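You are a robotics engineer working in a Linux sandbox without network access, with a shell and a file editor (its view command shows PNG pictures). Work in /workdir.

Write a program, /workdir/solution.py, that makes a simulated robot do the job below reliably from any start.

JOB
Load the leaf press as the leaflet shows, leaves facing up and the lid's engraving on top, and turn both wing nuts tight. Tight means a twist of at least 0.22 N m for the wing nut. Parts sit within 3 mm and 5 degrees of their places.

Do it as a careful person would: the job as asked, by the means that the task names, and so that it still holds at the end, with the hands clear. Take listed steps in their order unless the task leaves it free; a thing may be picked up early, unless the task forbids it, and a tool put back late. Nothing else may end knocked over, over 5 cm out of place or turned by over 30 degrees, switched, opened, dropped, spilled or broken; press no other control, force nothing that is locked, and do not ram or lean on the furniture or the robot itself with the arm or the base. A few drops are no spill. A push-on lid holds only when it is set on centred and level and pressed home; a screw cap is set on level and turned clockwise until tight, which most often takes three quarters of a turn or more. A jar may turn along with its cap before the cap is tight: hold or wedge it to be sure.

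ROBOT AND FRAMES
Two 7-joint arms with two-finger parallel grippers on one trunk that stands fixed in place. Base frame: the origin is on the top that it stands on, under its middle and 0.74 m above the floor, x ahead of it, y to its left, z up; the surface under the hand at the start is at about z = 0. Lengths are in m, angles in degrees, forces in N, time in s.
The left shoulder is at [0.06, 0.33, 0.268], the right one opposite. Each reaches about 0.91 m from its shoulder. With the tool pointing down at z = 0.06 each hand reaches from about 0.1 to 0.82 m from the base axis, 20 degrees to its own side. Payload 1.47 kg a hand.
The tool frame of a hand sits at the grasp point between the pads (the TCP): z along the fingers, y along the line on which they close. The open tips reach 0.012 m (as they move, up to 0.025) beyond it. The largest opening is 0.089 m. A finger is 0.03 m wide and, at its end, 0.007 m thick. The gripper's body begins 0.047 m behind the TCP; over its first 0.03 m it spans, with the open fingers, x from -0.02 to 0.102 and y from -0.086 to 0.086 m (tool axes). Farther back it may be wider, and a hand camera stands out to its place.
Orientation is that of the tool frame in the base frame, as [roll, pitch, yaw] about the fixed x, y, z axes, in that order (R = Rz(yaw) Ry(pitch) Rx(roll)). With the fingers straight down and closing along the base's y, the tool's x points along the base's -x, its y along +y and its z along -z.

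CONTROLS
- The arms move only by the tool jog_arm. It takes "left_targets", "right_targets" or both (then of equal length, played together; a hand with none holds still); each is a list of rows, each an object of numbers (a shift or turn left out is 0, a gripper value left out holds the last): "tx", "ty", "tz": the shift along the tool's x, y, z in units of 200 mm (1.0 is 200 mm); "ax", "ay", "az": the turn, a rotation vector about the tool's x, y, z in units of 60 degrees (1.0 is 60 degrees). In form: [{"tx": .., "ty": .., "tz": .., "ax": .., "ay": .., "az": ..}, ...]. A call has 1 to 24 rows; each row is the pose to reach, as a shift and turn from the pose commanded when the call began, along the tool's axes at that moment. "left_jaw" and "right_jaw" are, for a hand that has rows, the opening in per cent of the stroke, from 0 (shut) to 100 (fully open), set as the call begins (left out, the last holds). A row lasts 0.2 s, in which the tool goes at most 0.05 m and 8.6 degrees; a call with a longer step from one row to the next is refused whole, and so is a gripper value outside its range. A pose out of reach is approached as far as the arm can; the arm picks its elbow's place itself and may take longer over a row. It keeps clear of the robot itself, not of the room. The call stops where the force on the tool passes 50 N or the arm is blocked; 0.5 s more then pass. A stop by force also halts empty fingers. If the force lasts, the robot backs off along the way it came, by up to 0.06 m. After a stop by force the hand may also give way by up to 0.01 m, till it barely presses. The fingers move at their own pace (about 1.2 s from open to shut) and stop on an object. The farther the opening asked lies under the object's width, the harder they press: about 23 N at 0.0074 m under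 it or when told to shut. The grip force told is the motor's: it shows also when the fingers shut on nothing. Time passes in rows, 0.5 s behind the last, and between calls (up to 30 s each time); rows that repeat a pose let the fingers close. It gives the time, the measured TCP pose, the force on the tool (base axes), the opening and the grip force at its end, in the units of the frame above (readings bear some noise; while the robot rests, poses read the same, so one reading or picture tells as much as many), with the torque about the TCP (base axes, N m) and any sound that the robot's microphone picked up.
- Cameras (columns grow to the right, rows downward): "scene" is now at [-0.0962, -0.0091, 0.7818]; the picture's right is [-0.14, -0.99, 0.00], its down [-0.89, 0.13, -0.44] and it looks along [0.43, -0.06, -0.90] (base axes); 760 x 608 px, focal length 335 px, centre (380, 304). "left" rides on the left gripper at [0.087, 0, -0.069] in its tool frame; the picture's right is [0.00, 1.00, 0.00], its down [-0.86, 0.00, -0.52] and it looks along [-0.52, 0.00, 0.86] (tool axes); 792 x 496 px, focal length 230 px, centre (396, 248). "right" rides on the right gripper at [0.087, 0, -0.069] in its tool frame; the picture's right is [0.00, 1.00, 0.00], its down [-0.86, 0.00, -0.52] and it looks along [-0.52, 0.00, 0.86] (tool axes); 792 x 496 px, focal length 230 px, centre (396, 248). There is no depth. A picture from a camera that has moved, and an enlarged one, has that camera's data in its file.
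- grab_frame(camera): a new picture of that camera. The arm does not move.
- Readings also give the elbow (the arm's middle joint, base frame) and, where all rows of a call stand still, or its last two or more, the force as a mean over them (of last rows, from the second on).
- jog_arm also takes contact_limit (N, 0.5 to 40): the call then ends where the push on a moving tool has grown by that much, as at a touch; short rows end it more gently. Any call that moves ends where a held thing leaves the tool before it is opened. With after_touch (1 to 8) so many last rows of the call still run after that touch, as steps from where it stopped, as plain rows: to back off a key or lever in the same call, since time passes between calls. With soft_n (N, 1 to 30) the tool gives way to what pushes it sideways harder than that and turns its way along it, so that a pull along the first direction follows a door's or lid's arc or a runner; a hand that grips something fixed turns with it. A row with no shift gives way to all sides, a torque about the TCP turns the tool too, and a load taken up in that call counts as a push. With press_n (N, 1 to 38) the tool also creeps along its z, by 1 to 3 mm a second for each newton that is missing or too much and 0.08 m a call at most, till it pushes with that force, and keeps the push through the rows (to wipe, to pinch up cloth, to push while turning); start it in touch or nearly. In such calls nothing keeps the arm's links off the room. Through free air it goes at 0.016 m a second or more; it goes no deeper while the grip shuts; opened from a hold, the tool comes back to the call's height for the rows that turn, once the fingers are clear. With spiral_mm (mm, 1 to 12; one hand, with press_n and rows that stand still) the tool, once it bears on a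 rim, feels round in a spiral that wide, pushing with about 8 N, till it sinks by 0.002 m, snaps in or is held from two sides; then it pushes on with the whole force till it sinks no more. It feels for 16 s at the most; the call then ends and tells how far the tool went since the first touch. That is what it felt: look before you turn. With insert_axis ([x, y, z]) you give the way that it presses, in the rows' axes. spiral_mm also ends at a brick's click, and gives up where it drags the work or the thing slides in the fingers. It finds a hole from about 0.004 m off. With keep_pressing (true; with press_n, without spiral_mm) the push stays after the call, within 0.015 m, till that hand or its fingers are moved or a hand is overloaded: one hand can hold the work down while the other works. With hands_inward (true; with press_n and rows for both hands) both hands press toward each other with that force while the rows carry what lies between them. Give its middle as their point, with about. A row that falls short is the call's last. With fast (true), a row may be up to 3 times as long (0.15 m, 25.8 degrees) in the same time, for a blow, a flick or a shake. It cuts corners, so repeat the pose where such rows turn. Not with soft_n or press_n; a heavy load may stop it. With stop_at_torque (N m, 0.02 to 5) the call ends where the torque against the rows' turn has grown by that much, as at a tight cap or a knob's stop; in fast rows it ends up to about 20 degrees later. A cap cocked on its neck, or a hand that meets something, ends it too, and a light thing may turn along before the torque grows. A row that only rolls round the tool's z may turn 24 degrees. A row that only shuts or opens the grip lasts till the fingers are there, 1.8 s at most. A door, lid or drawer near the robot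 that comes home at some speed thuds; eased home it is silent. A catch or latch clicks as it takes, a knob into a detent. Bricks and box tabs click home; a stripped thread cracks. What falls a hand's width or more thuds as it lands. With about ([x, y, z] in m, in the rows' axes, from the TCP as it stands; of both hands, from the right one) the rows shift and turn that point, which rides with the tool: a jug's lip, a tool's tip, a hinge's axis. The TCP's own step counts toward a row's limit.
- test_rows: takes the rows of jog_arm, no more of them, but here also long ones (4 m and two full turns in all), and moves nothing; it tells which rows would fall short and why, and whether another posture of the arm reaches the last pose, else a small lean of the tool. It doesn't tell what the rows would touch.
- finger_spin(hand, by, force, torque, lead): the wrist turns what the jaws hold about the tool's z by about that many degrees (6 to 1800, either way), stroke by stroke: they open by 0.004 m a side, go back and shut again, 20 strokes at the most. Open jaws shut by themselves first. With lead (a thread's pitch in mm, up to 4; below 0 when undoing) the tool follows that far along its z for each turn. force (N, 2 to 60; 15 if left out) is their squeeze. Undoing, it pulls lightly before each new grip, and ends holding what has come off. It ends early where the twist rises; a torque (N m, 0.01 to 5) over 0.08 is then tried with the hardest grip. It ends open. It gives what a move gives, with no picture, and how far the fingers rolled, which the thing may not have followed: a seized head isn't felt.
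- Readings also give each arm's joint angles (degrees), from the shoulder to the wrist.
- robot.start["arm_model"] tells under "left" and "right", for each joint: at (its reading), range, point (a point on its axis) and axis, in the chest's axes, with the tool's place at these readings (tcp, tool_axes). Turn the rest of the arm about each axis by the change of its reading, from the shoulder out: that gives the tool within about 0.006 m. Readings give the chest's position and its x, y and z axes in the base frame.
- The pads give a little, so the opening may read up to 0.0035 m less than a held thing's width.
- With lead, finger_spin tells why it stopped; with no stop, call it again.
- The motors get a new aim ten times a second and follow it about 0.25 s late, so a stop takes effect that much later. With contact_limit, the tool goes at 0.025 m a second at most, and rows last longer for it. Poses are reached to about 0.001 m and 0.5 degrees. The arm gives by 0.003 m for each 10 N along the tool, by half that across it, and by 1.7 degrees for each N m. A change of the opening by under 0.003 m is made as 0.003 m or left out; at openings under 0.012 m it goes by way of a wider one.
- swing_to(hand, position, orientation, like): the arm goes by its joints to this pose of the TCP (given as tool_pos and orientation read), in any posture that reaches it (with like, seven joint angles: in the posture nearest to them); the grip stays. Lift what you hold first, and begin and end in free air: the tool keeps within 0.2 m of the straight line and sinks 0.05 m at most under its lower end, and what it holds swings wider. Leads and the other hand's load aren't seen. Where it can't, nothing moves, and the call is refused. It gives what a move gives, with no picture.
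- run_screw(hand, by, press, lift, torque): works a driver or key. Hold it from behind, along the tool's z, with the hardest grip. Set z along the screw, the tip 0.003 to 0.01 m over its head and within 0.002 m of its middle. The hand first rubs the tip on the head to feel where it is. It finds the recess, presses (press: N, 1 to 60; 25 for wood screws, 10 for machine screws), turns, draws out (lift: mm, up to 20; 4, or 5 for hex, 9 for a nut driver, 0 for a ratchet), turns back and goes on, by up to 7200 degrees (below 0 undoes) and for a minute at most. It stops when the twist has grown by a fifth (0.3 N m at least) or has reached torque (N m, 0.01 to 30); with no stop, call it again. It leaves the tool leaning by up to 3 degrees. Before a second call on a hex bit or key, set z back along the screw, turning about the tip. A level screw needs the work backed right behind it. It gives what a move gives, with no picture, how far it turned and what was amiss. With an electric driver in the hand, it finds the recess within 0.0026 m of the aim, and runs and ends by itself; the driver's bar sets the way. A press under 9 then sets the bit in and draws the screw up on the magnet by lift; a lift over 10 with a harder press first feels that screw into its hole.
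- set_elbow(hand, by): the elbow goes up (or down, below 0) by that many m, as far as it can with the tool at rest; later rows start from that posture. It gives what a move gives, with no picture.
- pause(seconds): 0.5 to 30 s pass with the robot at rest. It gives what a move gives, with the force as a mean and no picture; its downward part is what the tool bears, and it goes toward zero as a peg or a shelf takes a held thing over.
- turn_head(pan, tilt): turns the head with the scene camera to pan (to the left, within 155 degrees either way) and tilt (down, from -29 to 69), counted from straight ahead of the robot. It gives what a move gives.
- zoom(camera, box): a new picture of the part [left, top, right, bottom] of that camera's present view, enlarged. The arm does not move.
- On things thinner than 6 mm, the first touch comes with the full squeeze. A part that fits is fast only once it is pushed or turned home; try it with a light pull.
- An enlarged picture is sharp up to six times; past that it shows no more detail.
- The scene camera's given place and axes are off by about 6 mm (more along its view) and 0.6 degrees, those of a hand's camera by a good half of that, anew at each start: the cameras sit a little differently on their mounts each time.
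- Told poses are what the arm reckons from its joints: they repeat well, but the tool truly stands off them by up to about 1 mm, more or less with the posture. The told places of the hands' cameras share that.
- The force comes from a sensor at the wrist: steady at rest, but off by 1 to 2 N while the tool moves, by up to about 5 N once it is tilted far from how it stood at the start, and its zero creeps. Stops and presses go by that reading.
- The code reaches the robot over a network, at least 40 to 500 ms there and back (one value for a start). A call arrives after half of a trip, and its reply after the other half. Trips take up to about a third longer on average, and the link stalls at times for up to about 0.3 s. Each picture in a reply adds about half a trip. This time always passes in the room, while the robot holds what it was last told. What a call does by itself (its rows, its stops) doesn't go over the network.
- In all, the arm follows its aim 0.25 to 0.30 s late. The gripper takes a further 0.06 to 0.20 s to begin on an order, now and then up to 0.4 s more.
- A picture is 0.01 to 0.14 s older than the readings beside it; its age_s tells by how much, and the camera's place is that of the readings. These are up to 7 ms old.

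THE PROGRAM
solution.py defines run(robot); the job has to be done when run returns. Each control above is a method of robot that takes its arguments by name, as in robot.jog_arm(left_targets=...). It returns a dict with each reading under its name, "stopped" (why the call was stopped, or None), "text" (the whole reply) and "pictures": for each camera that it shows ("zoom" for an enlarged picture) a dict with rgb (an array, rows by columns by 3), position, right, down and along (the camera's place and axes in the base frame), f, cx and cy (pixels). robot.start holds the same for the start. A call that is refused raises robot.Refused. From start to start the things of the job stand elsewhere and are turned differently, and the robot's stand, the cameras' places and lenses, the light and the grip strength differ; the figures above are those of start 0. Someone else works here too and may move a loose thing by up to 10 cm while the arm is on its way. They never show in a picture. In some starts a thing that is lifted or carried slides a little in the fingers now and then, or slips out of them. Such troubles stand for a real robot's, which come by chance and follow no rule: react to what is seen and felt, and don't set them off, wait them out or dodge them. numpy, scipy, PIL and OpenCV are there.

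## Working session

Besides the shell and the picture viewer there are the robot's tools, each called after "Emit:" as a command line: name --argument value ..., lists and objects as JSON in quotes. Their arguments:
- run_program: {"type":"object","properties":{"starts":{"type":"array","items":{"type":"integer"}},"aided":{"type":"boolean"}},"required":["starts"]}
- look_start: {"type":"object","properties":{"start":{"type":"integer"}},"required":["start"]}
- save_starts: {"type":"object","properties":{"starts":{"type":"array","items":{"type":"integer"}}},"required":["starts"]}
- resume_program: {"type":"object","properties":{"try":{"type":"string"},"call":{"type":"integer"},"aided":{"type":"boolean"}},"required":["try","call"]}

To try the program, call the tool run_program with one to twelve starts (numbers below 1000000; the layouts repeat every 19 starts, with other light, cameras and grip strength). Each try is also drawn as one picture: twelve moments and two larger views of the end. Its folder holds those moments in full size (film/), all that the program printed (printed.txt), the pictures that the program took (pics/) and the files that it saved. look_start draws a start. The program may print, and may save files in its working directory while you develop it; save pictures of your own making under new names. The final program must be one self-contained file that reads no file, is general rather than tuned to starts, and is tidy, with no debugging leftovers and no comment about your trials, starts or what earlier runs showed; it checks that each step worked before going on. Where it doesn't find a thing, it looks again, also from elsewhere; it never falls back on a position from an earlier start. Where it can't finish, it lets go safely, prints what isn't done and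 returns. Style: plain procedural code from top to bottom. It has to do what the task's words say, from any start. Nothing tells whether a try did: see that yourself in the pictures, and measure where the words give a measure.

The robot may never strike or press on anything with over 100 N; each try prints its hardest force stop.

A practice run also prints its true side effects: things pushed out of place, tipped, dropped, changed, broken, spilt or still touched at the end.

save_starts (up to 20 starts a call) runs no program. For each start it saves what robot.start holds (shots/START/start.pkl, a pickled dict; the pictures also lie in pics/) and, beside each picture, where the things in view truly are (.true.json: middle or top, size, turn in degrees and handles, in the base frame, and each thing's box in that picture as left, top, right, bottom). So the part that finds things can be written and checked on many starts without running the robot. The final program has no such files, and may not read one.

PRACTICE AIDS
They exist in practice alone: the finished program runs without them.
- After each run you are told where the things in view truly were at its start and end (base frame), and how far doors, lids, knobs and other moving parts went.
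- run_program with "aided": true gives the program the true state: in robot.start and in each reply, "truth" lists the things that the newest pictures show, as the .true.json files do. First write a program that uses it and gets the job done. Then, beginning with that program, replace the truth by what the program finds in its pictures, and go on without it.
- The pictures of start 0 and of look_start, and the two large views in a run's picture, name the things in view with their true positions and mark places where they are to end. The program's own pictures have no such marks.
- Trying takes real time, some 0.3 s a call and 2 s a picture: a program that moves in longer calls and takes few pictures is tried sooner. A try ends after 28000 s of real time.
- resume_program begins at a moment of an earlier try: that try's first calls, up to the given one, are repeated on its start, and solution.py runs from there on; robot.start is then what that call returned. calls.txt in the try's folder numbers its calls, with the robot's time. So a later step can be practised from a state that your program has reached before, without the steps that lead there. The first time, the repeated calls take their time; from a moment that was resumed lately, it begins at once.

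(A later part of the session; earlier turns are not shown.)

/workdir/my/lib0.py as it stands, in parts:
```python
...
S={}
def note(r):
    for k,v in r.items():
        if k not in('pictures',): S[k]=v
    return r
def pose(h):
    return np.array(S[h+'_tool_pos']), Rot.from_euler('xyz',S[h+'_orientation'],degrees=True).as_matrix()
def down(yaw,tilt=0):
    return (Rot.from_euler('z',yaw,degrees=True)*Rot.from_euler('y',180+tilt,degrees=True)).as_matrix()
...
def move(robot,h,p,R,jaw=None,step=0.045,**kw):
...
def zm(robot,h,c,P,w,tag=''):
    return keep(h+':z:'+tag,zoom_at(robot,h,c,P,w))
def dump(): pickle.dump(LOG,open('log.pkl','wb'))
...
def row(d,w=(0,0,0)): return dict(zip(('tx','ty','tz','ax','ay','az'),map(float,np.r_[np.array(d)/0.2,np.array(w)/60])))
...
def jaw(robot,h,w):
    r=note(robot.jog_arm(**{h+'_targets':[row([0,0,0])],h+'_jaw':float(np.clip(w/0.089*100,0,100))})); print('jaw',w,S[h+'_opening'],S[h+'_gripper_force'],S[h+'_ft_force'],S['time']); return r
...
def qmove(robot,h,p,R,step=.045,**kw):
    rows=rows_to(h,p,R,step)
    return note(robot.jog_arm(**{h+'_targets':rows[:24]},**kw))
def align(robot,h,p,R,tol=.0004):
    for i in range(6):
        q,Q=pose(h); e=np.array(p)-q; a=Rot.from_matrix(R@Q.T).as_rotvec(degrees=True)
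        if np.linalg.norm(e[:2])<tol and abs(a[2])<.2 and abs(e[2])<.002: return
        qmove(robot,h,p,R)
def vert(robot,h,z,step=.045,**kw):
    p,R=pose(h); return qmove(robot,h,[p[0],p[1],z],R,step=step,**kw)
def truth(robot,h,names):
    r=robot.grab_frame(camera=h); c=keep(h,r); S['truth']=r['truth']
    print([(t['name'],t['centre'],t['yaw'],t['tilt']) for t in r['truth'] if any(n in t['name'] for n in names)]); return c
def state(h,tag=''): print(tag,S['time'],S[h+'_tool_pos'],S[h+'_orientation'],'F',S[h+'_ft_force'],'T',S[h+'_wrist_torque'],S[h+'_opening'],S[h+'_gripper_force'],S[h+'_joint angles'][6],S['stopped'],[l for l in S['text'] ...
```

View /workdir/my/m.png

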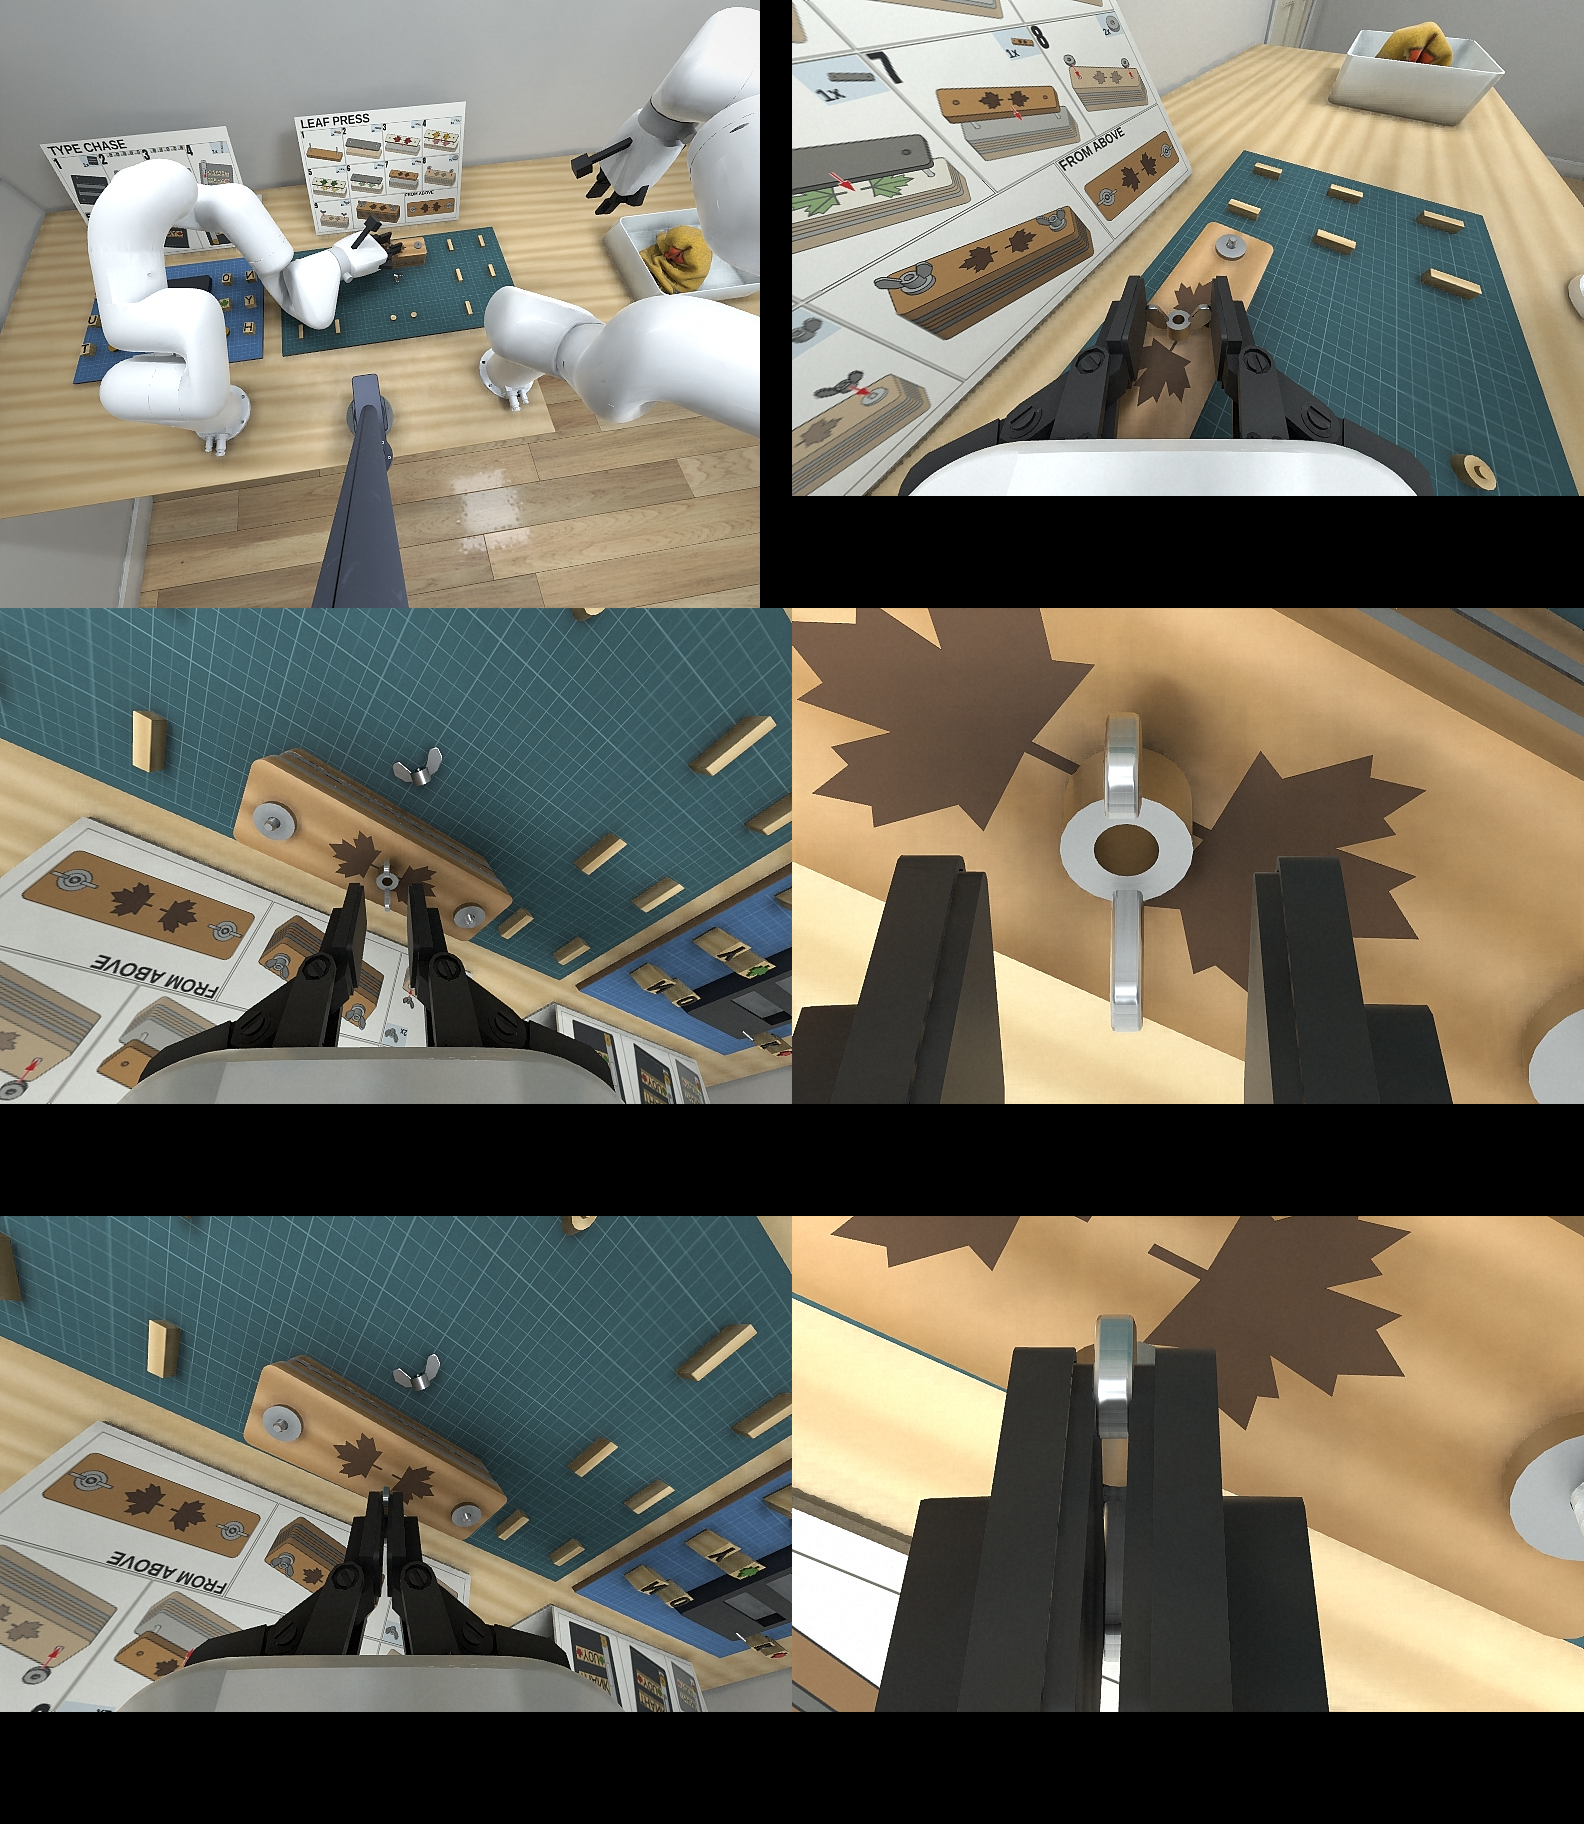

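```bash
cd /workdir; tail -2 runs/009_start0/calls.txt; cat my/lib0.py > solution.py; cat >> solution.py <<'EOF'
def turn(robot,h,deg,feed=0,step=20,**kw):
    n=int(np.ceil(abs(deg)/step))
    r=note(robot.jog_arm(**{h+'_targets':[row([0,0,feed*i/n],[0,0,deg*i/n]) for i in range(1,n+1)]},**kw)); state(h,'turn'); return r
def run(robot):
    note(robot.start); note(robot.pause(seconds=.5)); h='left'
    R=down(210); b=np.array([.4055,-.039])
    move(robot,h,[*b,.125],down(120));move(robot,h,[*b,.125],R)
    for o in ((0,0),(1,0),(-1,0),(0,1),(0,-1),(0,0)):
        align(robot,h,[*(b+np.array(o)*1e-3),.073+.0352+.003],R)
        vert(robot,h,.073+.0352-.006,step=.001,contact_limit=3); state(h,str(o))
        if o==(0,0): c=truth(robot,h,['nut','base'])
    r=turn(robot,h,180,press_n=4); print(r['text'])
    c=truth(robot,h,['nut','base']); print([t for t in S['truth'] if 'nut' in t['name']])
    for k in range(3):
        jaw(robot,h,.014); z=pose(h)[0][2]; vert(robot,h,z+.016); c=truth(robot,h,['nut','base']); zm(robot,h,c,[*b,.08],132)
        turn(robot,h,-180); align(robot,h,[*b,z+.016],R); vert(robot,h,z); jaw(robot,h,0); state(h,'grip')
        turn(robot,h,180,feed=.0005,stop_at_torque=.3)
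    dump()
EOF
```

```text
527 579.7 s grab_frame
528 579.9 s zoom
```

Emit:
resume_program --try "009_start0" --call 528 --aided true

```text
start 0: the program ran to its end; ended at 655 s after 66 calls; force stops 0; side effects: press nut1 is still touched; picture: runs/010_start0/film.png
truly, at the start (base frame, m): press base middle [0.406, -0.109, 0.041], turned 90.0 degrees; felt pad middle [0.421, 0.1, 0.024], turned -89.0 degrees; red leaf blotter middle [0.327, -0.325, 0.024], turned -89.0 degrees; yellow leaf blotter middle [0.225, 0.098, 0.024], turned -89.0 degrees; green leaf blotter middle [0.425, -0.324, 0.024], turned -89.0 degrees; felt pad middle [0.229, -0.326, 0.024], turned -89.0 degrees; press lid middle [0.323, 0.099, 0.027], turned -89.0 degrees; steel washer middle [0.23, -0.088, 0.02], turned -89.0 degrees; steel washer middle [0.231, -0.14, 0.02], turned -89.0 degrees; wing nut middle [0.345, -0.117, 0.016], turned -36.0 degrees; wing nut middle [0.128, -0.04, 0.007], turned 7.0 degrees; leaf press leaflet middle [0.618, -0.121, 0.133], turned -91.0 degrees; teal project board middle [0.325, -0.113, 0.011], turned -89.0 degrees; letter n block middle [0.4, 0.268, 0.021], turned -84.0 degrees; letter y block middle [0.325, 0.268, 0.021], turned -84.0 degrees; letter o block middle [0.4, 0.33, 0.021], turned -95.0 degrees
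truly, at the end (base frame, m): press base middle [0.404, -0.108, 0.041], turned 88.0 degrees; felt pad middle [0.404, -0.108, 0.048], turned -91.0 degrees; red leaf blotter middle [0.405, -0.108, 0.032], turned -92.0 degrees; yellow leaf blotter middle [0.405, -0.108, 0.037], turned -92.0 degrees; green leaf blotter middle [0.405, -0.108, 0.042], turned -92.0 degrees; felt pad middle [0.404, -0.108, 0.027], turned -92.0 degrees; press lid middle [0.403, -0.108, 0.057], turned -92.0 degrees; steel washer middle [0.406, -0.038, 0.065], turned -91.0 degrees; steel washer middle [0.402, -0.178, 0.065], turned -90.0 degrees; wing nut middle [0.346, -0.119, 0.016], turned -36.0 degrees; wing nut middle [0.406, -0.038, 0.08], turned -150.0 degrees; teal project board middle [0.325, -0.113, 0.011], turned -89.0 degrees; leaf press leaflet middle [0.618, -0.121, 0.133], turned -91.0 degrees; letter n block middle [0.4, 0.268, 0.021], turned -84.0 degrees; letter y block middle [0.325, 0.268, 0.021], turned -84.0 degrees; letter h block middle [0.25, 0.268, 0.021], turned -95.0 degrees
-28.7, -36.6, -4.9, 137.2, -2.9, 79.5, -122.1]
right_elbow: [-0.059, -0.2702, 0.534]
left joints allow a turn about the tool's z of: [110.0, -270.0]
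chest position: [-0.0, -0.0001, 0.268]
chest axes: [[1.0, 0.0, 0.0], [0.0, 1.0, 0.0], [0.0, 0.0, 1.0]]
head pan, tilt: [-8.1, 64.0]
[('press base', [0.405, -0.109, 0.041], 89.0, 0), ('wing nut', [0.346, -0.119, 0.016], -36.0, 90), ('wing nut', [0.406, -0.039, 0.081], 30.0, 0)]
[{'name': 'wing nut', 'centre': [0.346, -0.119, 0.016], 'size': [0.036, 0.014, 0.019], 'yaw': -36.0, 'tilt': 90, 'foot_top_z': [0.004, 0.027]}, {'name': 'wing nut', 'centre': [0.406, -0.039, 0.081], 'size': [0.036, 0.014, 0.019], 'yaw': 30.0, 'tilt': 0, 'foot_top_z': [0.071, 0.09]}]
jaw 0.014 0.014 0.1 [0.4, 0.2, 0.3] 618.9
[('press base', [0.405, -0.109, 0.041], 89.0, 0), ('wing nut', [0.346, -0.119, 0.016], -36.0, 90), ('wing nut', [0.406, -0.039, 0.081], 30.0, 0)]
turn 622.5 [0.4061, -0.0387, 0.1217] [179.8, -0.2, 30.2] F [0.2, 0.2, 0.0] T [-0.04, 0.03, -0.01] 0.014 0.1 88.5 None []
jaw 0 0.0031 20.3 [-0.4, 0.5, 0.5] 627.9
grip 627.9 [0.4054, -0.0387, 0.1063] [-179.9, -0.1, 30.0] F [-0.4, 0.5, 0.5] T [-0.05, -0.04, 0.0] 0.0031 20.3 89.5 None []
turn 630.4 [0.4057, -0.0383, 0.1059] [-179.9, 0.1, -150.3] F [-0.1, 0.8, 0.4] T [-0.01, 0.08, 0.01] 0.0031 20.4 -72.1 None []
jaw 0.014 0.014 0.1 [0.2, -0.2, 0.6] 631.9
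[('press base', [0.405, -0.109, 0.041], 89.0, 0), ('wing nut', [0.346, -0.119, 0.016], -36.0, 90), ('wing nut', [0.406, -0.039, 0.08], -150.0, 0)]
turn 635.5 [0.4059, -0.0385, 0.1211] [180.0, -0.2, 30.0] F [0.2, 0.0, 0.4] T [-0.01, 0.02, 0.0] 0.014 0.0 88.5 None []
jaw 0 0.0031 20.3 [-0.8, 0.2, 0.2] 642.8
grip 642.8 [0.4052, -0.0386, 0.1057] [179.7, 0.2, 29.7] F [-0.8, 0.2, 0.2] T [-0.02, -0.02, -0.02] 0.0031 20.3 89.7 None []
turn 645.2 [0.4059, -0.0384, 0.1052] [-179.9, 0.2, -150.3] F [0.9, 2.0, 0.2] T [-0.07, 0.05, 0.03] 0.0031 19.9 -71.5 None []
jaw 0.014 0.014 0.0 [0.1, 0.3, 0.5] 646.5
[('press base', [0.404, -0.109, 0.041], 89.0, 0), ('wing nut', [0.346, -0.119, 0.016], -36.0, 90), ('wing nut', [0.406, -0.039, 0.08], 30.0, 0)]
turn 650.1 [0.4058, -0.0391, 0.1216] [-180.0, 0.1, 29.9] F [0.0, -0.2, 0.4] T [0.03, -0.02, 0.0] 0.014 0.0 88.9 None []
jaw 0 0.0031 20.0 [0.4, -0.2, 0.5] 652.2
grip 652.2 [0.4054, -0.0387, 0.1046] [-180.0, 0.1, 29.9] F [0.4, -0.2, 0.5] T [0.0, 0.02, 0.0] 0.0031 20.0 90.1 None []
turn 654.6 [0.4061, -0.0383, 0.1044] [180.0, 0.1, -150.3] F [0.7, 1.8, 0.5] T [0.01, 0.0, 0.03] 0.0031 20.1 -71.2 None []
```

```bash
cd /workdir; head -22 runs/010_start0/printed.txt | cut -c1-250; tail -2 runs/010_start0/calls.txt
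```

```text
move left [ 0.4055 -0.039   0.125 ] -> [0.406, -0.0383, 0.1247] [-179.9, 0.0, -60.1] [-10.0, 27.5, 62.2, 116.1, -30.2, 54.3, 7.9] [-0.1, 0.2, 0.4] 0.0031 None []
move left [ 0.4055 -0.039   0.125 ] -> [0.4051, -0.0396, 0.1249] [-180.0, 0.0, 30.1] [3.1, 19.9, 46.8, 116.8, -18.7, 50.8, 90.4] [-0.5, -0.1, 0.0] 0.0031 None []
(0, 0) 589.6 [0.406, -0.0393, 0.1075] [-180.0, -0.1, 29.9] F [-0.5, -0.2, -0.3] T [0.01, -0.04, 0.0] 0.0031 20.0 91.5 stopped in row 5 (left hand): the force on the tool changed by as much as was asked; the commanded pose now lies on the row's line, 
[('press base', [0.406, -0.11, 0.041], 90.0, 0), ('wing nut', [0.346, -0.119, 0.016], -36.0, 90), ('wing nut', [0.406, -0.04, 0.081], -150.0, 0)]
(1, 0) 592.5 [0.4069, -0.0389, 0.1073] [-179.9, -0.1, 29.9] F [-0.5, 0.6, 0.4] T [0.05, -0.06, -0.01] 0.0031 20.5 91.3 stopped in row 7 (left hand): the force on the tool changed by as much as was asked; the commanded pose now lies on the row's line,
(-1, 0) 599.5 [0.4043, -0.0385, 0.1075] [179.8, -0.2, 29.9] F [0.5, 0.6, 0.1] T [-0.01, 0.04, -0.01] 0.0031 20.7 91.3 stopped in row 7 (left hand): the force on the tool changed by as much as was asked; the commanded pose now lies on the row's line, 
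(0, 1) 603.1 [0.4054, -0.0378, 0.1075] [179.9, 0.2, 30.0] F [-0.1, 0.4, 0.7] T [0.05, -0.04, -0.02] 0.0031 20.6 90.8 stopped in row 6 (left hand): the force on the tool changed by as much as was asked; the commanded pose now lies on the row's line, a
(0, -1) 610.2 [0.4061, -0.0391, 0.1075] [-180.0, 0.2, 30.1] F [-0.3, 1.4, 0.7] T [-0.06, 0.01, -0.01] 0.0031 20.4 91.1 stopped in row 7 (left hand): the force on the tool changed by as much as was asked; the commanded pose now lies on the row's line,
(0, 0) 614.8 [0.4057, -0.0381, 0.1076] [-179.9, 0.0, 30.1] F [0.7, 0.8, 0.2] T [0.01, 0.1, 0.0] 0.0031 19.8 91.0 stopped in row 8 (left hand): the force on the tool changed by as much as was asked; the commanded pose now lies on the row's line, as fa
[('press base', [0.405, -0.108, 0.041], 89.0, 0), ('wing nut', [0.346, -0.119, 0.016], -36.0, 90), ('wing nut', [0.406, -0.038, 0.082], -150.0, 0)]
turn 617.5 [0.4052, -0.0387, 0.107] [-179.6, 0.0, -150.1] F [-0.4, 1.0, 2.7] T [0.04, 0.07, 0.03] 0.0031 20.4 -72.7 None []
time: 617.5
left_tool_pos: [0.4052, -0.0387, 0.107]
left_orientation: [-179.6, 0.0, -150.1]
left_ft_force: [-0.4, 1.0, 2.7]
left_wrist_torque: [0.04, 0.07, 0.03]
left_opening: 0.0031
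left_gripper_force: 20.4
left_joint angles: [-16.4, 39.1, 71.4, 116.0, -44.6, 58.2, -72.7]
left_elbow: [0.264, 0.3379, 0.485]
right_tool_pos: [0.3005, -0.4997, 0.2999]
right_orientation: [-179.9, -0.1, 90.0]
593 652.2 s jog_arm
594 654.6 s jog_arm
```

```bash
cd /workdir; cat my/lib0.py > solution.py; cat >> solution.py <<'EOF'
def turn(robot,h,deg,feed=0,step=20,**kw):
    n=int(np.ceil(abs(deg)/step))
    r=note(robot.jog_arm(**{h+'_targets':[row([0,0,feed*i/n],[0,0,deg*i/n]) for i in range(1,n+1)]},**kw)); state(h,'turn'); return r
def run(robot):
    note(robot.start); note(robot.pause(seconds=.5)); h='left'
    R=down(210); b=np.array([.4058,-.039])
    move(robot,h,[*b,.125],down(120));move(robot,h,[*b,.125],R)
    for o in ((4,0),(3,0),(2,0),(1.3,0),(0,0)):
        align(robot,h,[*(b+np.array(o)*1e-3),.073+.0352+.003],R)
        vert(robot,h,.073+.0352-.006,step=.001,contact_limit=2); state(h,str(o))
        note(robot.jog_arm(left_targets=[row([0,0,0])]*4,press_n=4)); state(h,'pressed'); truth(robot,h,['nut','base'])
    r=turn(robot,h,180,press_n=4); z=pose(h)[0][2]
    note(robot.pause(seconds=1)); state(h,'rest'); vert(robot,h,z+.004,step=.002); note(robot.pause(seconds=1)); state(h,'pull'); truth(robot,h,['nut','base'])
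    vert(robot,h,z+.0005,step=.002); note(robot.pause(seconds=1)); state(h,'back')
    for k in range(16):
        jaw(robot,h,.044); turn(robot,h,-180); p,Q=pose(h); z-=.0005; qmove(robot,h,[*b,z],R); jaw(robot,h,0); state(h,'grip')
        r=turn(robot,h,180,feed=.0005,stop_at_torque=.1); truth(robot,h,['nut','base'])
        if r['stopped']: print(r['text']); break
    for k in range(6):
        turn(robot,h,10,step=5); truth(robot,h,['nut','base'])
    note(robot.jog_arm(left_targets=[row([0,0,0])]*4,press_n=20)); state(h,'pressed')
    for k in range(14):
        turn(robot,h,8,step=4,press_n=20); truth(robot,h,['nut','base'])
        if abs(S[h+'_wrist_torque'][2])>.6: break
    jaw(robot,h,.044); vert(robot,h,.16); truth(robot,h,['nut','base'])
    dump()
EOF
```

```text
(no output)
```

Emit:
resume_program --try "009_start0" --call 528 --aided true

```text
start 0: the program ran to its end; ended at 754 s after 146 calls; force stops 0; side effects: none; picture: runs/011_start0/film.png
truly, at the start (base frame, m): press base middle [0.406, -0.109, 0.041], turned 90.0 degrees; felt pad middle [0.421, 0.1, 0.024], turned -89.0 degrees; red leaf blotter middle [0.327, -0.325, 0.024], turned -89.0 degrees; yellow leaf blotter middle [0.225, 0.098, 0.024], turned -89.0 degrees; green leaf blotter middle [0.425, -0.324, 0.024], turned -89.0 degrees; felt pad middle [0.229, -0.326, 0.024], turned -89.0 degrees; press lid middle [0.323, 0.099, 0.027], turned -89.0 degrees; steel washer middle [0.23, -0.088, 0.02], turned -89.0 degrees; steel washer middle [0.231, -0.14, 0.02], turned -89.0 degrees; wing nut middle [0.345, -0.117, 0.016], turned -36.0 degrees; wing nut middle [0.128, -0.04, 0.007], turned 7.0 degrees; leaf press leaflet middle [0.618, -0.121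, 0.133], turned -91.0 degrees; teal project board middle [0.325, -0.113, 0.011], turned -89.0 degrees; letter n block middle [0.4, 0.268, 0.021], turned -84.0 degrees; letter y block middle [0.325, 0.268, 0.021], turned -84.0 degrees; letter o block middle [0.4, 0.33, 0.021], turned -95.0 degrees
truly, at the end (base frame, m): press base middle [0.38, -0.105, 0.041], turned 59.0 degrees; felt pad middle [0.379, -0.105, 0.048], turned -121.0 degrees; red leaf blotter middle [0.381, -0.105, 0.032], turned -121.0 degrees; yellow leaf blotter middle [0.381, -0.105, 0.037], turned -121.0 degrees; green leaf blotter middle [0.381, -0.105, 0.042], turned -121.0 degrees; felt pad middle [0.38, -0.105, 0.027], turned -121.0 degrees; press lid middle [0.38, -0.104, 0.057], turned -121.0 degrees; steel washer middle [0.414, -0.044, 0.065], turned -120.0 degrees; steel washer middle [0.345, -0.165, 0.065], turned -122.0 degrees; wing nut middle [0.329, -0.103, 0.016], turned -81.0 degrees; wing nut middle [0.415, -0.044, 0.076], turned -67.0 degrees; teal project board middle [0.325, -0.113, 0.011], turned -89.0 degrees; leaf press leaflet middle [0.618, -0.121, 0.133], turned -91.0 degrees; letter n block middle [0.4, 0.268, 0.021], turned -84.0 degrees; letter y block middle [0.325, 0.268, 0.021], turned -84.0 degrees; letter h block middle [0.25, 0.268, 0.021], turned -95.0 degrees
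ss base', [0.379, -0.099, 0.041], 60.0, 0), ('wing nut', [0.329, -0.103, 0.016], -81.0, 90), ('wing nut', [0.415, -0.038, 0.076], -3.0, 0)]
turn 741.5 [0.4063, -0.0378, 0.0998] [179.6, 0.5, 168.3] F [-4.2, 14.3, 21.8] T [0.19, 0.04, 0.13] 0.0036 19.8 -111.6 None []
[('press base', [0.38, -0.1, 0.041], 60.0, 0), ('wing nut', [0.329, -0.103, 0.016], -81.0, 90), ('wing nut', [0.415, -0.039, 0.076], -11.0, 0)]
turn 742.8 [0.4067, -0.0375, 0.0998] [179.5, 0.6, 160.4] F [-3.2, 14.4, 19.8] T [0.28, 0.0, 0.14] 0.0036 20.4 -118.8 None []
[('press base', [0.38, -0.1, 0.041], 60.0, 0), ('wing nut', [0.329, -0.103, 0.016], -81.0, 90), ('wing nut', [0.416, -0.04, 0.076], -19.0, 0)]
turn 744.0 [0.408, -0.0372, 0.1] [179.5, 0.4, 152.4] F [-2.1, 15.1, 22.0] T [0.18, -0.08, 0.13] 0.0036 20.3 -126.4 None []
[('press base', [0.38, -0.101, 0.041], 60.0, 0), ('wing nut', [0.329, -0.103, 0.016], -81.0, 90), ('wing nut', [0.416, -0.041, 0.076], -27.0, 0)]
turn 745.2 [0.4083, -0.0369, 0.0999] [179.2, 0.5, 144.5] F [-0.3, 13.5, 18.3] T [0.09, -0.17, 0.12] 0.0036 20.1 -133.5 None []
[('press base', [0.38, -0.102, 0.041], 59.0, 0), ('wing nut', [0.329, -0.103, 0.016], -81.0, 90), ('wing nut', [0.416, -0.042, 0.076], -35.0, 0)]
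turn 746.4 [0.409, -0.0367, 0.0995] [179.2, 0.6, 136.3] F [-0.7, 15.6, 21.7] T [0.21, -0.09, 0.12] 0.0036 20.4 -141.2 None []
[('press base', [0.38, -0.103, 0.041], 59.0, 0), ('wing nut', [0.329, -0.103, 0.016], -81.0, 90), ('wing nut', [0.416, -0.042, 0.076], -43.0, 0)]
turn 747.5 [0.4098, -0.0366, 0.0996] [179.3, 0.4, 128.6] F [1.5, 14.9, 19.2] T [0.02, -0.25, 0.12] 0.0036 20.6 -148.6 None []
[('press base', [0.38, -0.103, 0.041], 59.0, 0), ('wing nut', [0.329, -0.103, 0.016], -81.0, 90), ('wing nut', [0.416, -0.043, 0.076], -51.0, 0)]
turn 748.7 [0.4108, -0.0367, 0.0998] [178.9, 0.4, 120.5] F [3.6, 14.6, 20.2] T [0.01, -0.06, 0.12] 0.0036 20.6 -155.9 None []
[('press base', [0.38, -0.104, 0.041], 59.0, 0), ('wing nut', [0.329, -0.103, 0.016], -81.0, 90), ('wing nut', [0.416, -0.044, 0.076], -59.0, 0)]
turn 749.9 [0.4116, -0.0367, 0.0995] [178.9, 0.4, 112.4] F [4.6, 14.0, 19.8] T [-0.05, -0.17, 0.12] 0.0036 20.0 -163.6 None []
[('press base', [0.38, -0.105, 0.041], 59.0, 0), ('wing nut', [0.329, -0.103, 0.016], -81.0, 90), ('wing nut', [0.416, -0.044, 0.076], -67.0, 0)]
jaw 0.044 0.0439 0.1 [-0.4, 0.2, -0.1] 752.4
[('press base', [0.38, -0.105, 0.041], 59.0, 0), ('wing nut', [0.329, -0.103, 0.016], -81.0, 90), ('wing nut', [0.415, -0.044, 0.076], -67.0, 0)]
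```

```bash
cd /workdir; cat runs/011_start0/printed.txt | grep -v -e '^jaw' -e '^right' -e '^chest' -e '^left_' | sed -e "s/('wing nut', \[0.346, -0.119, 0.016\], -36.0, 90), //" | cut -c1-230
```

```text
move left [ 0.4058 -0.039   0.125 ] -> [0.4062, -0.0388, 0.1245] [180.0, -0.1, -60.1] [-10.8, 28.2, 63.2, 116.0, -31.1, 54.6, 8.5] [-0.2, 0.5, 0.1] 0.0031 None []
move left [ 0.4058 -0.039   0.125 ] -> [0.4065, -0.039, 0.1253] [-180.0, 0.1, 30.0] [3.4, 19.7, 46.4, 116.8, -18.2, 50.8, 89.8] [-0.6, -0.1, -0.1] 0.0031 None []
(4, 0) 592.9 [0.4103, -0.0392, 0.1089] [-180.0, 0.1, 29.9] F [-0.2, 0.1, 0.9] T [0.01, -0.02, 0.0] 0.0031 19.8 90.7 stopped in row 5 (left hand): the force on the tool changed by as much as was asked; the commanded pose now lies o
pressed 594.4 [0.4106, -0.0396, 0.1088] [-180.0, 0.1, 29.9] F [-1.0, 1.1, 4.6] T [0.04, 0.02, 0.0] 0.0031 20.5 90.7 None []
[('press base', [0.406, -0.11, 0.041], 90.0, 0), ('wing nut', [0.41, -0.04, 0.083], -150.0, 1)]
(3, 0) 601.1 [0.4085, -0.0389, 0.1088] [-180.0, 0.1, 29.9] F [0.1, -0.1, 0.9] T [-0.01, 0.0, 0.0] 0.0031 20.8 90.6 stopped in row 5 (left hand): the force on the tool changed by as much as was asked; the commanded pose now lies on
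pressed 602.5 [0.4086, -0.039, 0.1088] [-180.0, 0.1, 29.9] F [-0.5, 0.6, 3.3] T [0.03, 0.04, 0.0] 0.0031 20.2 90.6 None []
[('press base', [0.406, -0.11, 0.041], 90.0, 0), ('wing nut', [0.408, -0.039, 0.083], -150.0, 0)]
(2, 0) 604.8 [0.4073, -0.0385, 0.1078] [179.7, -0.3, 29.9] F [-0.5, -0.2, 0.0] T [0.01, -0.01, -0.01] 0.0031 20.2 91.0 stopped in row 3 (left hand): the force on the tool changed by as much as was asked; the commanded pose now lie
pressed 606.2 [0.4076, -0.0387, 0.1077] [179.7, -0.3, 29.8] F [-2.1, 1.9, 4.2] T [0.06, 0.08, -0.03] 0.0031 20.2 90.9 None []
[('press base', [0.406, -0.109, 0.042], 90.0, 1), ('wing nut', [0.407, -0.039, 0.082], -150.0, 1)]
(1.3, 0) 610.2 [0.4075, -0.0384, 0.1099] [179.9, 0.2, 29.9] F [0.0, -0.5, -1.6] T [0.11, -0.03, -0.01] 0.0031 20.1 90.3 stopped in row 4 (left hand): the force on the tool changed by as much as was asked; the commanded pose now li
pressed 611.6 [0.4077, -0.0384, 0.1077] [-180.0, 0.1, 29.9] F [-2.4, 3.7, 5.4] T [0.17, 0.0, -0.04] 0.0031 20.5 90.5 None []
[('press base', [0.406, -0.109, 0.042], 89.0, 1), ('wing nut', [0.407, -0.039, 0.082], -150.0, 1)]
(0, 0) 615.0 [0.4061, -0.0386, 0.1085] [-180.0, 0.0, 30.3] F [-0.2, -0.6, -2.2] T [0.01, -0.09, 0.0] 0.0031 20.5 91.1 stopped in row 5 (left hand): the force on the tool changed by as much as was asked; the commanded pose now lies
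pressed 616.4 [0.4067, -0.0387, 0.1077] [-179.9, -0.1, 30.3] F [-2.2, 4.2, 4.7] T [0.08, -0.02, -0.03] 0.0031 20.2 91.2 None []
[('press base', [0.406, -0.109, 0.041], 90.0, 1), ('wing nut', [0.406, -0.039, 0.082], -150.0, 1)]
turn 619.0 [0.4056, -0.0393, 0.1069] [179.8, -0.1, -150.0] F [-2.5, 1.3, 4.6] T [0.02, 0.09, 0.03] 0.0031 20.5 -73.1 None []
rest 620.6 [0.4059, -0.0394, 0.1069] [179.8, -0.1, -150.0] F [-2.0, 1.3, 4.3] T [-0.03, 0.08, 0.01] 0.0031 20.6 -73.1 None []
pull 623.4 [0.4065, -0.0396, 0.1083] [179.8, 0.0, -149.7] F [0.0, 0.0, -1.6] T [-0.06, -0.01, -0.03] 0.0031 20.5 -72.9 None []
[('press base', [0.406, -0.109, 0.042], 89.0, 1), ('wing nut', [0.407, -0.039, 0.082], 30.0, 0)]
back 626.0 [0.4064, -0.0395, 0.1077] [179.8, 0.0, -149.7] F [0.0, 0.8, -1.1] T [-0.03, 0.0, -0.02] 0.0031 20.6 -72.8 None []
turn 630.1 [0.4064, -0.0387, 0.1091] [179.9, 0.1, 30.4] F [0.1, 0.1, 0.6] T [-0.02, 0.01, 0.0] 0.0439 0.0 88.8 None []
grip 632.5 [0.4056, -0.0394, 0.1056] [-179.7, -0.2, 29.8] F [0.0, 0.2, 0.2] T [-0.03, 0.0, -0.03] 0.0031 20.7 89.1 None []
turn 636.2 [0.4062, -0.0392, 0.1051] [179.9, 0.0, -150.1] F [0.5, -0.1, 0.4] T [-0.02, 0.0, 0.01] 0.0031 20.3 -72.7 None []
[('press base', [0.405, -0.11, 0.041], 90.0, 0), ('wing nut', [0.405, -0.04, 0.08], -150.0, 0)]
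turn 640.4 [0.4059, -0.0399, 0.1058] [-179.7, 0.0, 30.0] F [-0.2, -0.1, 0.3] T [0.01, -0.04, -0.01] 0.0439 0.1 89.4 None []
grip 642.9 [0.406, -0.0385, 0.1052] [179.6, -0.2, 29.9] F [0.3, -0.8, 0.3] T [-0.02, -0.04, -0.01] 0.0031 20.6 89.1 None []
turn 646.1 [0.4065, -0.0378, 0.1048] [-179.9, 0.2, -150.3] F [0.4, 2.5, 0.9] T [-0.04, 0.06, 0.02] 0.0031 20.8 -73.1 None []
[('press base', [0.407, -0.107, 0.041], 88.0, 0), ('wing nut', [0.409, -0.037, 0.08], 30.0, 0)]
turn 650.1 [0.4051, -0.0388, 0.1049] [179.8, -0.2, 30.0] F [-0.2, -0.2, 0.6] T [0.01, -0.02, 0.0] 0.0439 0.1 88.8 None []
grip 652.6 [0.4066, -0.0386, 0.1049] [-179.9, 0.2, 29.9] F [-0.3, 1.1, 0.6] T [-0.03, 0.0, -0.01] 0.0031 19.8 88.3 None []
turn 655.5 [0.4061, -0.039, 0.1046] [179.9, 0.1, -150.3] F [-0.1, 0.3, 0.6] T [0.0, -0.07, 0.01] 0.0031 20.5 -72.8 None []
[('press base', [0.403, -0.11, 0.041], 89.0, 0), ('wing nut', [0.404, -0.04, 0.079], -150.0, 0)]
turn 659.5 [0.4059, -0.0387, 0.1051] [-180.0, 0.2, 30.0] F [0.4, -0.1, 0.6] T [0.01, 0.04, -0.02] 0.0439 0.1 89.0 None []
grip 662.0 [0.4058, -0.0393, 0.1042] [-179.7, -0.1, 29.6] F [0.4, 0.2, 0.3] T [-0.07, 0.04, -0.04] 0.0031 20.7 89.1 None []
turn 665.2 [0.4068, -0.0376, 0.1038] [179.9, 0.1, -150.1] F [1.0, 2.6, 0.1] T [-0.02, 0.0, 0.02] 0.0031 20.4 -73.1 None []
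[('press base', [0.406, -0.106, 0.041], 87.0, 0), ('wing nut', [0.409, -0.036, 0.079], 30.0, 0)]
turn 669.4 [0.4059, -0.0386, 0.1038] [-179.9, -0.1, 29.9] F [-0.2, 0.2, 0.7] T [-0.04, -0.04, -0.01] 0.0439 0.1 88.8 None []
grip 671.9 [0.4056, -0.039, 0.1045] [-179.8, -0.1, 29.8] F [-0.8, 2.0, 0.5] T [-0.01, 0.0, -0.01] 0.0031 20.8 88.8 None []
turn 675.1 [0.4061, -0.0397, 0.1043] [-179.7, 0.1, -150.1] F [0.4, 0.5, 0.4] T [-0.09, 0.05, 0.01] 0.0031 20.7 -73.0 None []
[('press base', [0.401, -0.112, 0.041], 88.0, 0), ('wing nut', [0.403, -0.042, 0.079], -150.0, 0)]
turn 679.6 [0.4059, -0.0393, 0.1048] [-180.0, 0.2, 30.3] F [0.0, -0.1, 0.7] T [0.01, -0.02, -0.01] 0.0439 0.0 88.7 None []
grip 682.0 [0.4059, -0.0392, 0.1037] [179.9, -0.5, 29.5] F [0.5, -0.5, 0.2] T [-0.11, 0.02, -0.04] 0.0031 19.9 88.7 None []
turn 685.3 [0.4071, -0.0376, 0.1034] [179.9, 0.3, -150.4] F [0.4, 3.7, 1.8] T [-0.02, -0.02, 0.01] 0.0031 20.5 -73.5 None []
[('press base', [0.4, -0.104, 0.041], 81.0, 0), ('wing nut', [0.411, -0.035, 0.078], 30.0, 0)]
turn 689.5 [0.4059, -0.0393, 0.1032] [-180.0, -0.1, 29.8] F [0.1, -0.3, 0.3] T [0.03, 0.0, 0.0] 0.0439 0.2 88.9 None []
grip 692.0 [0.406, -0.0379, 0.1026] [-179.9, -0.1, 29.5] F [-0.7, 1.2, 0.1] T [0.02, 0.02, -0.04] 0.0031 20.4 88.5 None []
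turn 695.6 [0.4061, -0.0391, 0.1023] [-180.0, 0.3, -150.4] F [0.0, 0.7, 0.2] T [-0.12, 0.07, 0.03] 0.0031 20.8 -73.4 None []
[('press base', [0.392, -0.111, 0.041], 82.0, 0), ('wing nut', [0.402, -0.042, 0.078], -150.0, 0)]
turn 699.6 [0.4057, -0.0385, 0.1029] [179.7, -0.2, 29.8] F [-0.1, 0.2, 1.0] T [-0.05, -0.02, -0.01] 0.0439 0.0 88.4 None []
grip 702.1 [0.4062, -0.0392, 0.1026] [-179.5, 0.1, 29.8] F [0.2, 0.7, 0.4] T [-0.04, -0.06, -0.04] 0.0031 20.5 88.4 None []
turn 705.0 [0.4072, -0.0383, 0.1023] [179.6, 0.2, -149.9] F [1.2, 2.0, 0.3] T [-0.02, -0.05, 0.02] 0.0031 20.6 -73.1 None []
[('press base', [0.396, -0.104, 0.041], 77.0, 0), ('wing nut', [0.346, -0.118, 0.016], -37.0, 90), ('wing nut', [0.412, -0.035, 0.077], 30.0, 0)]
turn 709.0 [0.4068, -0.0392, 0.1021] [-179.7, 0.1, 30.3] F [0.0, 0.1, 0.3] T [-0.02, 0.0, -0.01] 0.0439 0.1 89.2 None []
grip 711.5 [0.4043, -0.0383, 0.1024] [-179.9, -0.2, 29.5] F [-1.4, 2.0, 0.3] T [0.0, 0.01, -0.02] 0.0031 20.3 88.8 None []
turn 715.1 [0.4045, -0.0397, 0.1018] [-179.8, -0.1, -150.3] F [-0.6, -1.3, 0.3] T [0.0, 0.1, 0.0] 0.0031 20.7 -73.2 None []
[('press base', [0.385, -0.112, 0.041], 80.0, 0), ('wing nut', [0.344, -0.117, 0.016], -48.0, 90), ('wing nut', [0.398, -0.044, 0.077], -150.0, 0)]
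turn 719.4 [0.4055, -0.0385, 0.1019] [179.9, 0.1, 30.1] F [-0.2, 0.1, 0.5] T [-0.01, -0.03, 0.0] 0.0439 0.0 88.9 None []
grip 721.8 [0.4056, -0.0391, 0.1015] [180.0, 0.0, 29.7] F [0.5, 2.1, 0.0] T [0.01, 0.01, -0.03] 0.0031 20.0 88.8 None []
turn 724.3 [0.4061, -0.0392, 0.1011] [-179.8, -0.1, -76.4] F [0.9, 1.5, 0.2] T [-0.09, -0.04, -0.02] 0.0031 20.5 -8.3 stopped in row 6 (left hand): the torque grew by the amount asked; the commanded pose is now the measured one []
[('press base', [0.388, -0.099, 0.041], 77.0, 0), ('wing nut', [0.343, -0.116, 0.016], -51.0, 90), ('wing nut', [0.404, -0.031, 0.076], 104.0, 0)]
time: 724.3
left joints allow a turn about the tool's z of: [190.0, -200.0]
head pan, tilt: [-8.1, 64.0]
stopped in row 6 (left hand): the torque grew by the amount asked; the commanded pose is now the measured one
turn 725.5 [0.4051, -0.0401, 0.101] [-179.6, -0.2, -86.0] F [0.9, 0.3, 1.0] T [-0.05, -0.05, 0.1] 0.0031 20.0 -16.8 None []
[('press base', [0.388, -0.1, 0.041], 76.0, 0), ('wing nut', [0.343, -0.116, 0.016], -51.0, 90), ('wing nut', [0.405, -0.032, 0.076], 95.0, 0)]
turn 726.8 [0.4049, -0.0403, 0.1009] [-179.8, -0.1, -96.0] F [-1.6, 0.1, 0.6] T [-0.08, -0.03, 0.1] 0.0031 20.1 -25.9 None []
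[('press base', [0.389, -0.1, 0.041], 76.0, 0), ('wing nut', [0.343, -0.116, 0.016], -51.0, 90), ('wing nut', [0.406, -0.032, 0.076], 85.0, 0)]
turn 728.0 [0.4048, -0.0403, 0.1009] [-179.9, -0.1, -106.1] F [-0.1, -0.1, -0.1] T [-0.04, -0.02, 0.0] 0.0031 20.4 -35.0 None []
[('press base', [0.389, -0.1, 0.041], 75.0, 0), ('wing nut', [0.343, -0.116, 0.016], -51.0, 90), ('wing nut', [0.407, -0.032, 0.076], 75.0, 0)]
turn 729.1 [0.4053, -0.04, 0.1009] [-179.9, -0.1, -115.9] F [-0.3, 0.4, 0.3] T [-0.06, 0.04, 0.16] 0.0036 20.0 -43.9 None []
[('press base', [0.388, -0.099, 0.041], 73.0, 0), ('wing nut', [0.342, -0.115, 0.016], -57.0, 90), ('wing nut', [0.409, -0.033, 0.076], 65.0, 0)]
turn 730.3 [0.4049, -0.0404, 0.1009] [-180.0, -0.2, -126.0] F [-0.8, 0.2, 0.3] T [-0.08, 0.01, 0.17] 0.0036 20.2 -52.3 None []
[('press base', [0.379, -0.096, 0.041], 64.0, 0), ('wing nut', [0.331, -0.105, 0.016], -74.0, 90), ('wing nut', [0.41, -0.034, 0.076], 55.0, 0)]
turn 731.5 [0.4051, -0.0401, 0.1009] [-179.8, 0.0, -135.8] F [0.2, 0.3, 0.4] T [-0.06, 0.07, 0.15] 0.0031 20.5 -61.0 None []
[('press base', [0.377, -0.095, 0.041], 61.0, 0), ('wing nut', [0.329, -0.103, 0.016], -81.0, 90), ('wing nut', [0.411, -0.034, 0.076], 45.0, 0)]
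pressed 733.3 [0.4055, -0.0407, 0.1003] [-179.9, 0.3, -135.9] F [-4.8, 9.2, 20.2] T [0.13, 0.12, 0.12] 0.0031 19.9 -60.8 None []
turn 734.3 [0.4052, -0.0403, 0.1001] [180.0, 0.3, -143.9] F [-5.7, 10.0, 20.8] T [0.21, 0.05, 0.12] 0.0031 20.5 -68.1 None []
[('press base', [0.378, -0.096, 0.041], 61.0, 0), ('wing nut', [0.329, -0.103, 0.016], -81.0, 90), ('wing nut', [0.412, -0.035, 0.076], 36.0, 0)]
turn 735.5 [0.4044, -0.0396, 0.0999] [-179.9, 0.7, -152.1] F [-4.9, 9.1, 18.6] T [0.24, 0.02, 0.11] 0.0031 20.2 -75.2 None []
[('press base', [0.378, -0.097, 0.041], 61.0, 0), ('wing nut', [0.329, -0.103, 0.016], -81.0, 90), ('wing nut', [0.413, -0.036, 0.076], 28.0, 0)]
turn 736.7 [0.4046, -0.0391, 0.0999] [-180.0, 0.5, -160.0] F [-5.5, 10.4, 19.3] T [0.24, 0.04, 0.12] 0.0031 20.1 -82.5 None []
[('press base', [0.378, -0.097, 0.041], 61.0, 0), ('wing nut', [0.329, -0.103, 0.016], -81.0, 90), ('wing nut', [0.413, -0.036, 0.076], 20.0, 0)]
turn 737.9 [0.4052, -0.0391, 0.1] [179.7, 0.5, -167.8] F [-5.1, 11.4, 19.0] T [0.28, 0.07, 0.13] 0.0031 20.9 -89.6 None []
[('press base', [0.379, -0.098, 0.041], 60.0, 0), ('wing nut', [0.329, -0.103, 0.016], -81.0, 90), ('wing nut', [0.414, -0.037, 0.076], 13.0, 0)]
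turn 739.1 [0.4055, -0.0387, 0.1] [179.7, 0.4, -175.9] F [-5.7, 13.1, 19.7] T [0.29, 0.09, 0.15] 0.0036 20.0 -97.1 None []
[('press base', [0.379, -0.098, 0.041], 60.0, 0), ('wing nut', [0.329, -0.103, 0.016], -81.0, 90), ('wing nut', [0.414, -0.038, 0.076], 5.0, 0)]
turn 740.3 [0.4059, -0.0382, 0.0999] [179.7, 0.5, 176.1] F [-4.3, 13.8, 21.6] T [0.23, 0.11, 0.14] 0.0036 20.9 -104.4 None []
[('press base', [0.379, -0.099, 0.041], 60.0, 0), ('wing nut', [0.329, -0.103, 0.016], -81.0, 90), ('wing nut', [0.415, -0.038, 0.076], -3.0, 0)]
turn 741.5 [0.4063, -0.0378, 0.0998] [179.6, 0.5, 168.3] F [-4.2, 14.3, 21.8] T [0.19, 0.04, 0.13] 0.0036 19.8 -111.6 None []
[('press base', [0.38, -0.1, 0.041], 60.0, 0), ('wing nut', [0.329, -0.103, 0.016], -81.0, 90), ('wing nut', [0.415, -0.039, 0.076], -11.0, 0)]
turn 742.8 [0.4067, -0.0375, 0.0998] [179.5, 0.6, 160.4] F [-3.2, 14.4, 19.8] T [0.28, 0.0, 0.14] 0.0036 20.4 -118.8 None []
[('press base', [0.38, -0.1, 0.041], 60.0, 0), ('wing nut', [0.329, -0.103, 0.016], -81.0, 90), ('wing nut', [0.416, -0.04, 0.076], -19.0, 0)]
turn 744.0 [0.408, -0.0372, 0.1] [179.5, 0.4, 152.4] F [-2.1, 15.1, 22.0] T [0.18, -0.08, 0.13] 0.0036 20.3 -126.4 None []
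[('press base', [0.38, -0.101, 0.041], 60.0, 0), ('wing nut', [0.329, -0.103, 0.016], -81.0, 90), ('wing nut', [0.416, -0.041, 0.076], -27.0, 0)]
turn 745.2 [0.4083, -0.0369, 0.0999] [179.2, 0.5, 144.5] F [-0.3, 13.5, 18.3] T [0.09, -0.17, 0.12] 0.0036 20.1 -133.5 None []
[('press base', [0.38, -0.102, 0.041], 59.0, 0), ('wing nut', [0.329, -0.103, 0.016], -81.0, 90), ('wing nut', [0.416, -0.042, 0.076], -35.0, 0)]
turn 746.4 [0.409, -0.0367, 0.0995] [179.2, 0.6, 136.3] F [-0.7, 15.6, 21.7] T [0.21, -0.09, 0.12] 0.0036 20.4 -141.2 None []
[('press base', [0.38, -0.103, 0.041], 59.0, 0), ('wing nut', [0.329, -0.103, 0.016], -81.0, 90), ('wing nut', [0.416, -0.042, 0.076], -43.0, 0)]
turn 747.5 [0.4098, -0.0366, 0.0996] [179.3, 0.4, 128.6] F [1.5, 14.9, 19.2] T [0.02, -0.25, 0.12] 0.0036 20.6 -148.6 None []
[('press base', [0.38, -0.103, 0.041], 59.0, 0), ('wing nut', [0.329, -0.103, 0.016], -81.0, 90), ('wing nut', [0.416, -0.043, 0.076], -51.0, 0)]
turn 748.7 [0.4108, -0.0367, 0.0998] [178.9, 0.4, 120.5] F [3.6, 14.6, 20.2] T [0.01, -0.06, 0.12] 0.0036 20.6 -155.9 None []
[('press base', [0.38, -0.104, 0.041], 59.0, 0), ('wing nut', [0.329, -0.103, 0.016], -81.0, 90), ('wing nut', [0.416, -0.044, 0.076], -59.0, 0)]
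turn 749.9 [0.4116, -0.0367, 0.0995] [178.9, 0.4, 112.4] F [4.6, 14.0, 19.8] T [-0.05, -0.17, 0.12] 0.0036 20.0 -163.6 None []
[('press base', [0.38, -0.105, 0.041], 59.0, 0), ('wing nut', [0.329, -0.103, 0.016], -81.0, 90), ('wing nut', [0.416, -0.044, 0.076], -67.0, 0)]
[('press base', [0.38, -0.105, 0.041], 59.0, 0), ('wing nut', [0.329, -0.103, 0.016], -81.0, 90), ('wing nut', [0.415, -0.044, 0.076], -67.0, 0)]
```

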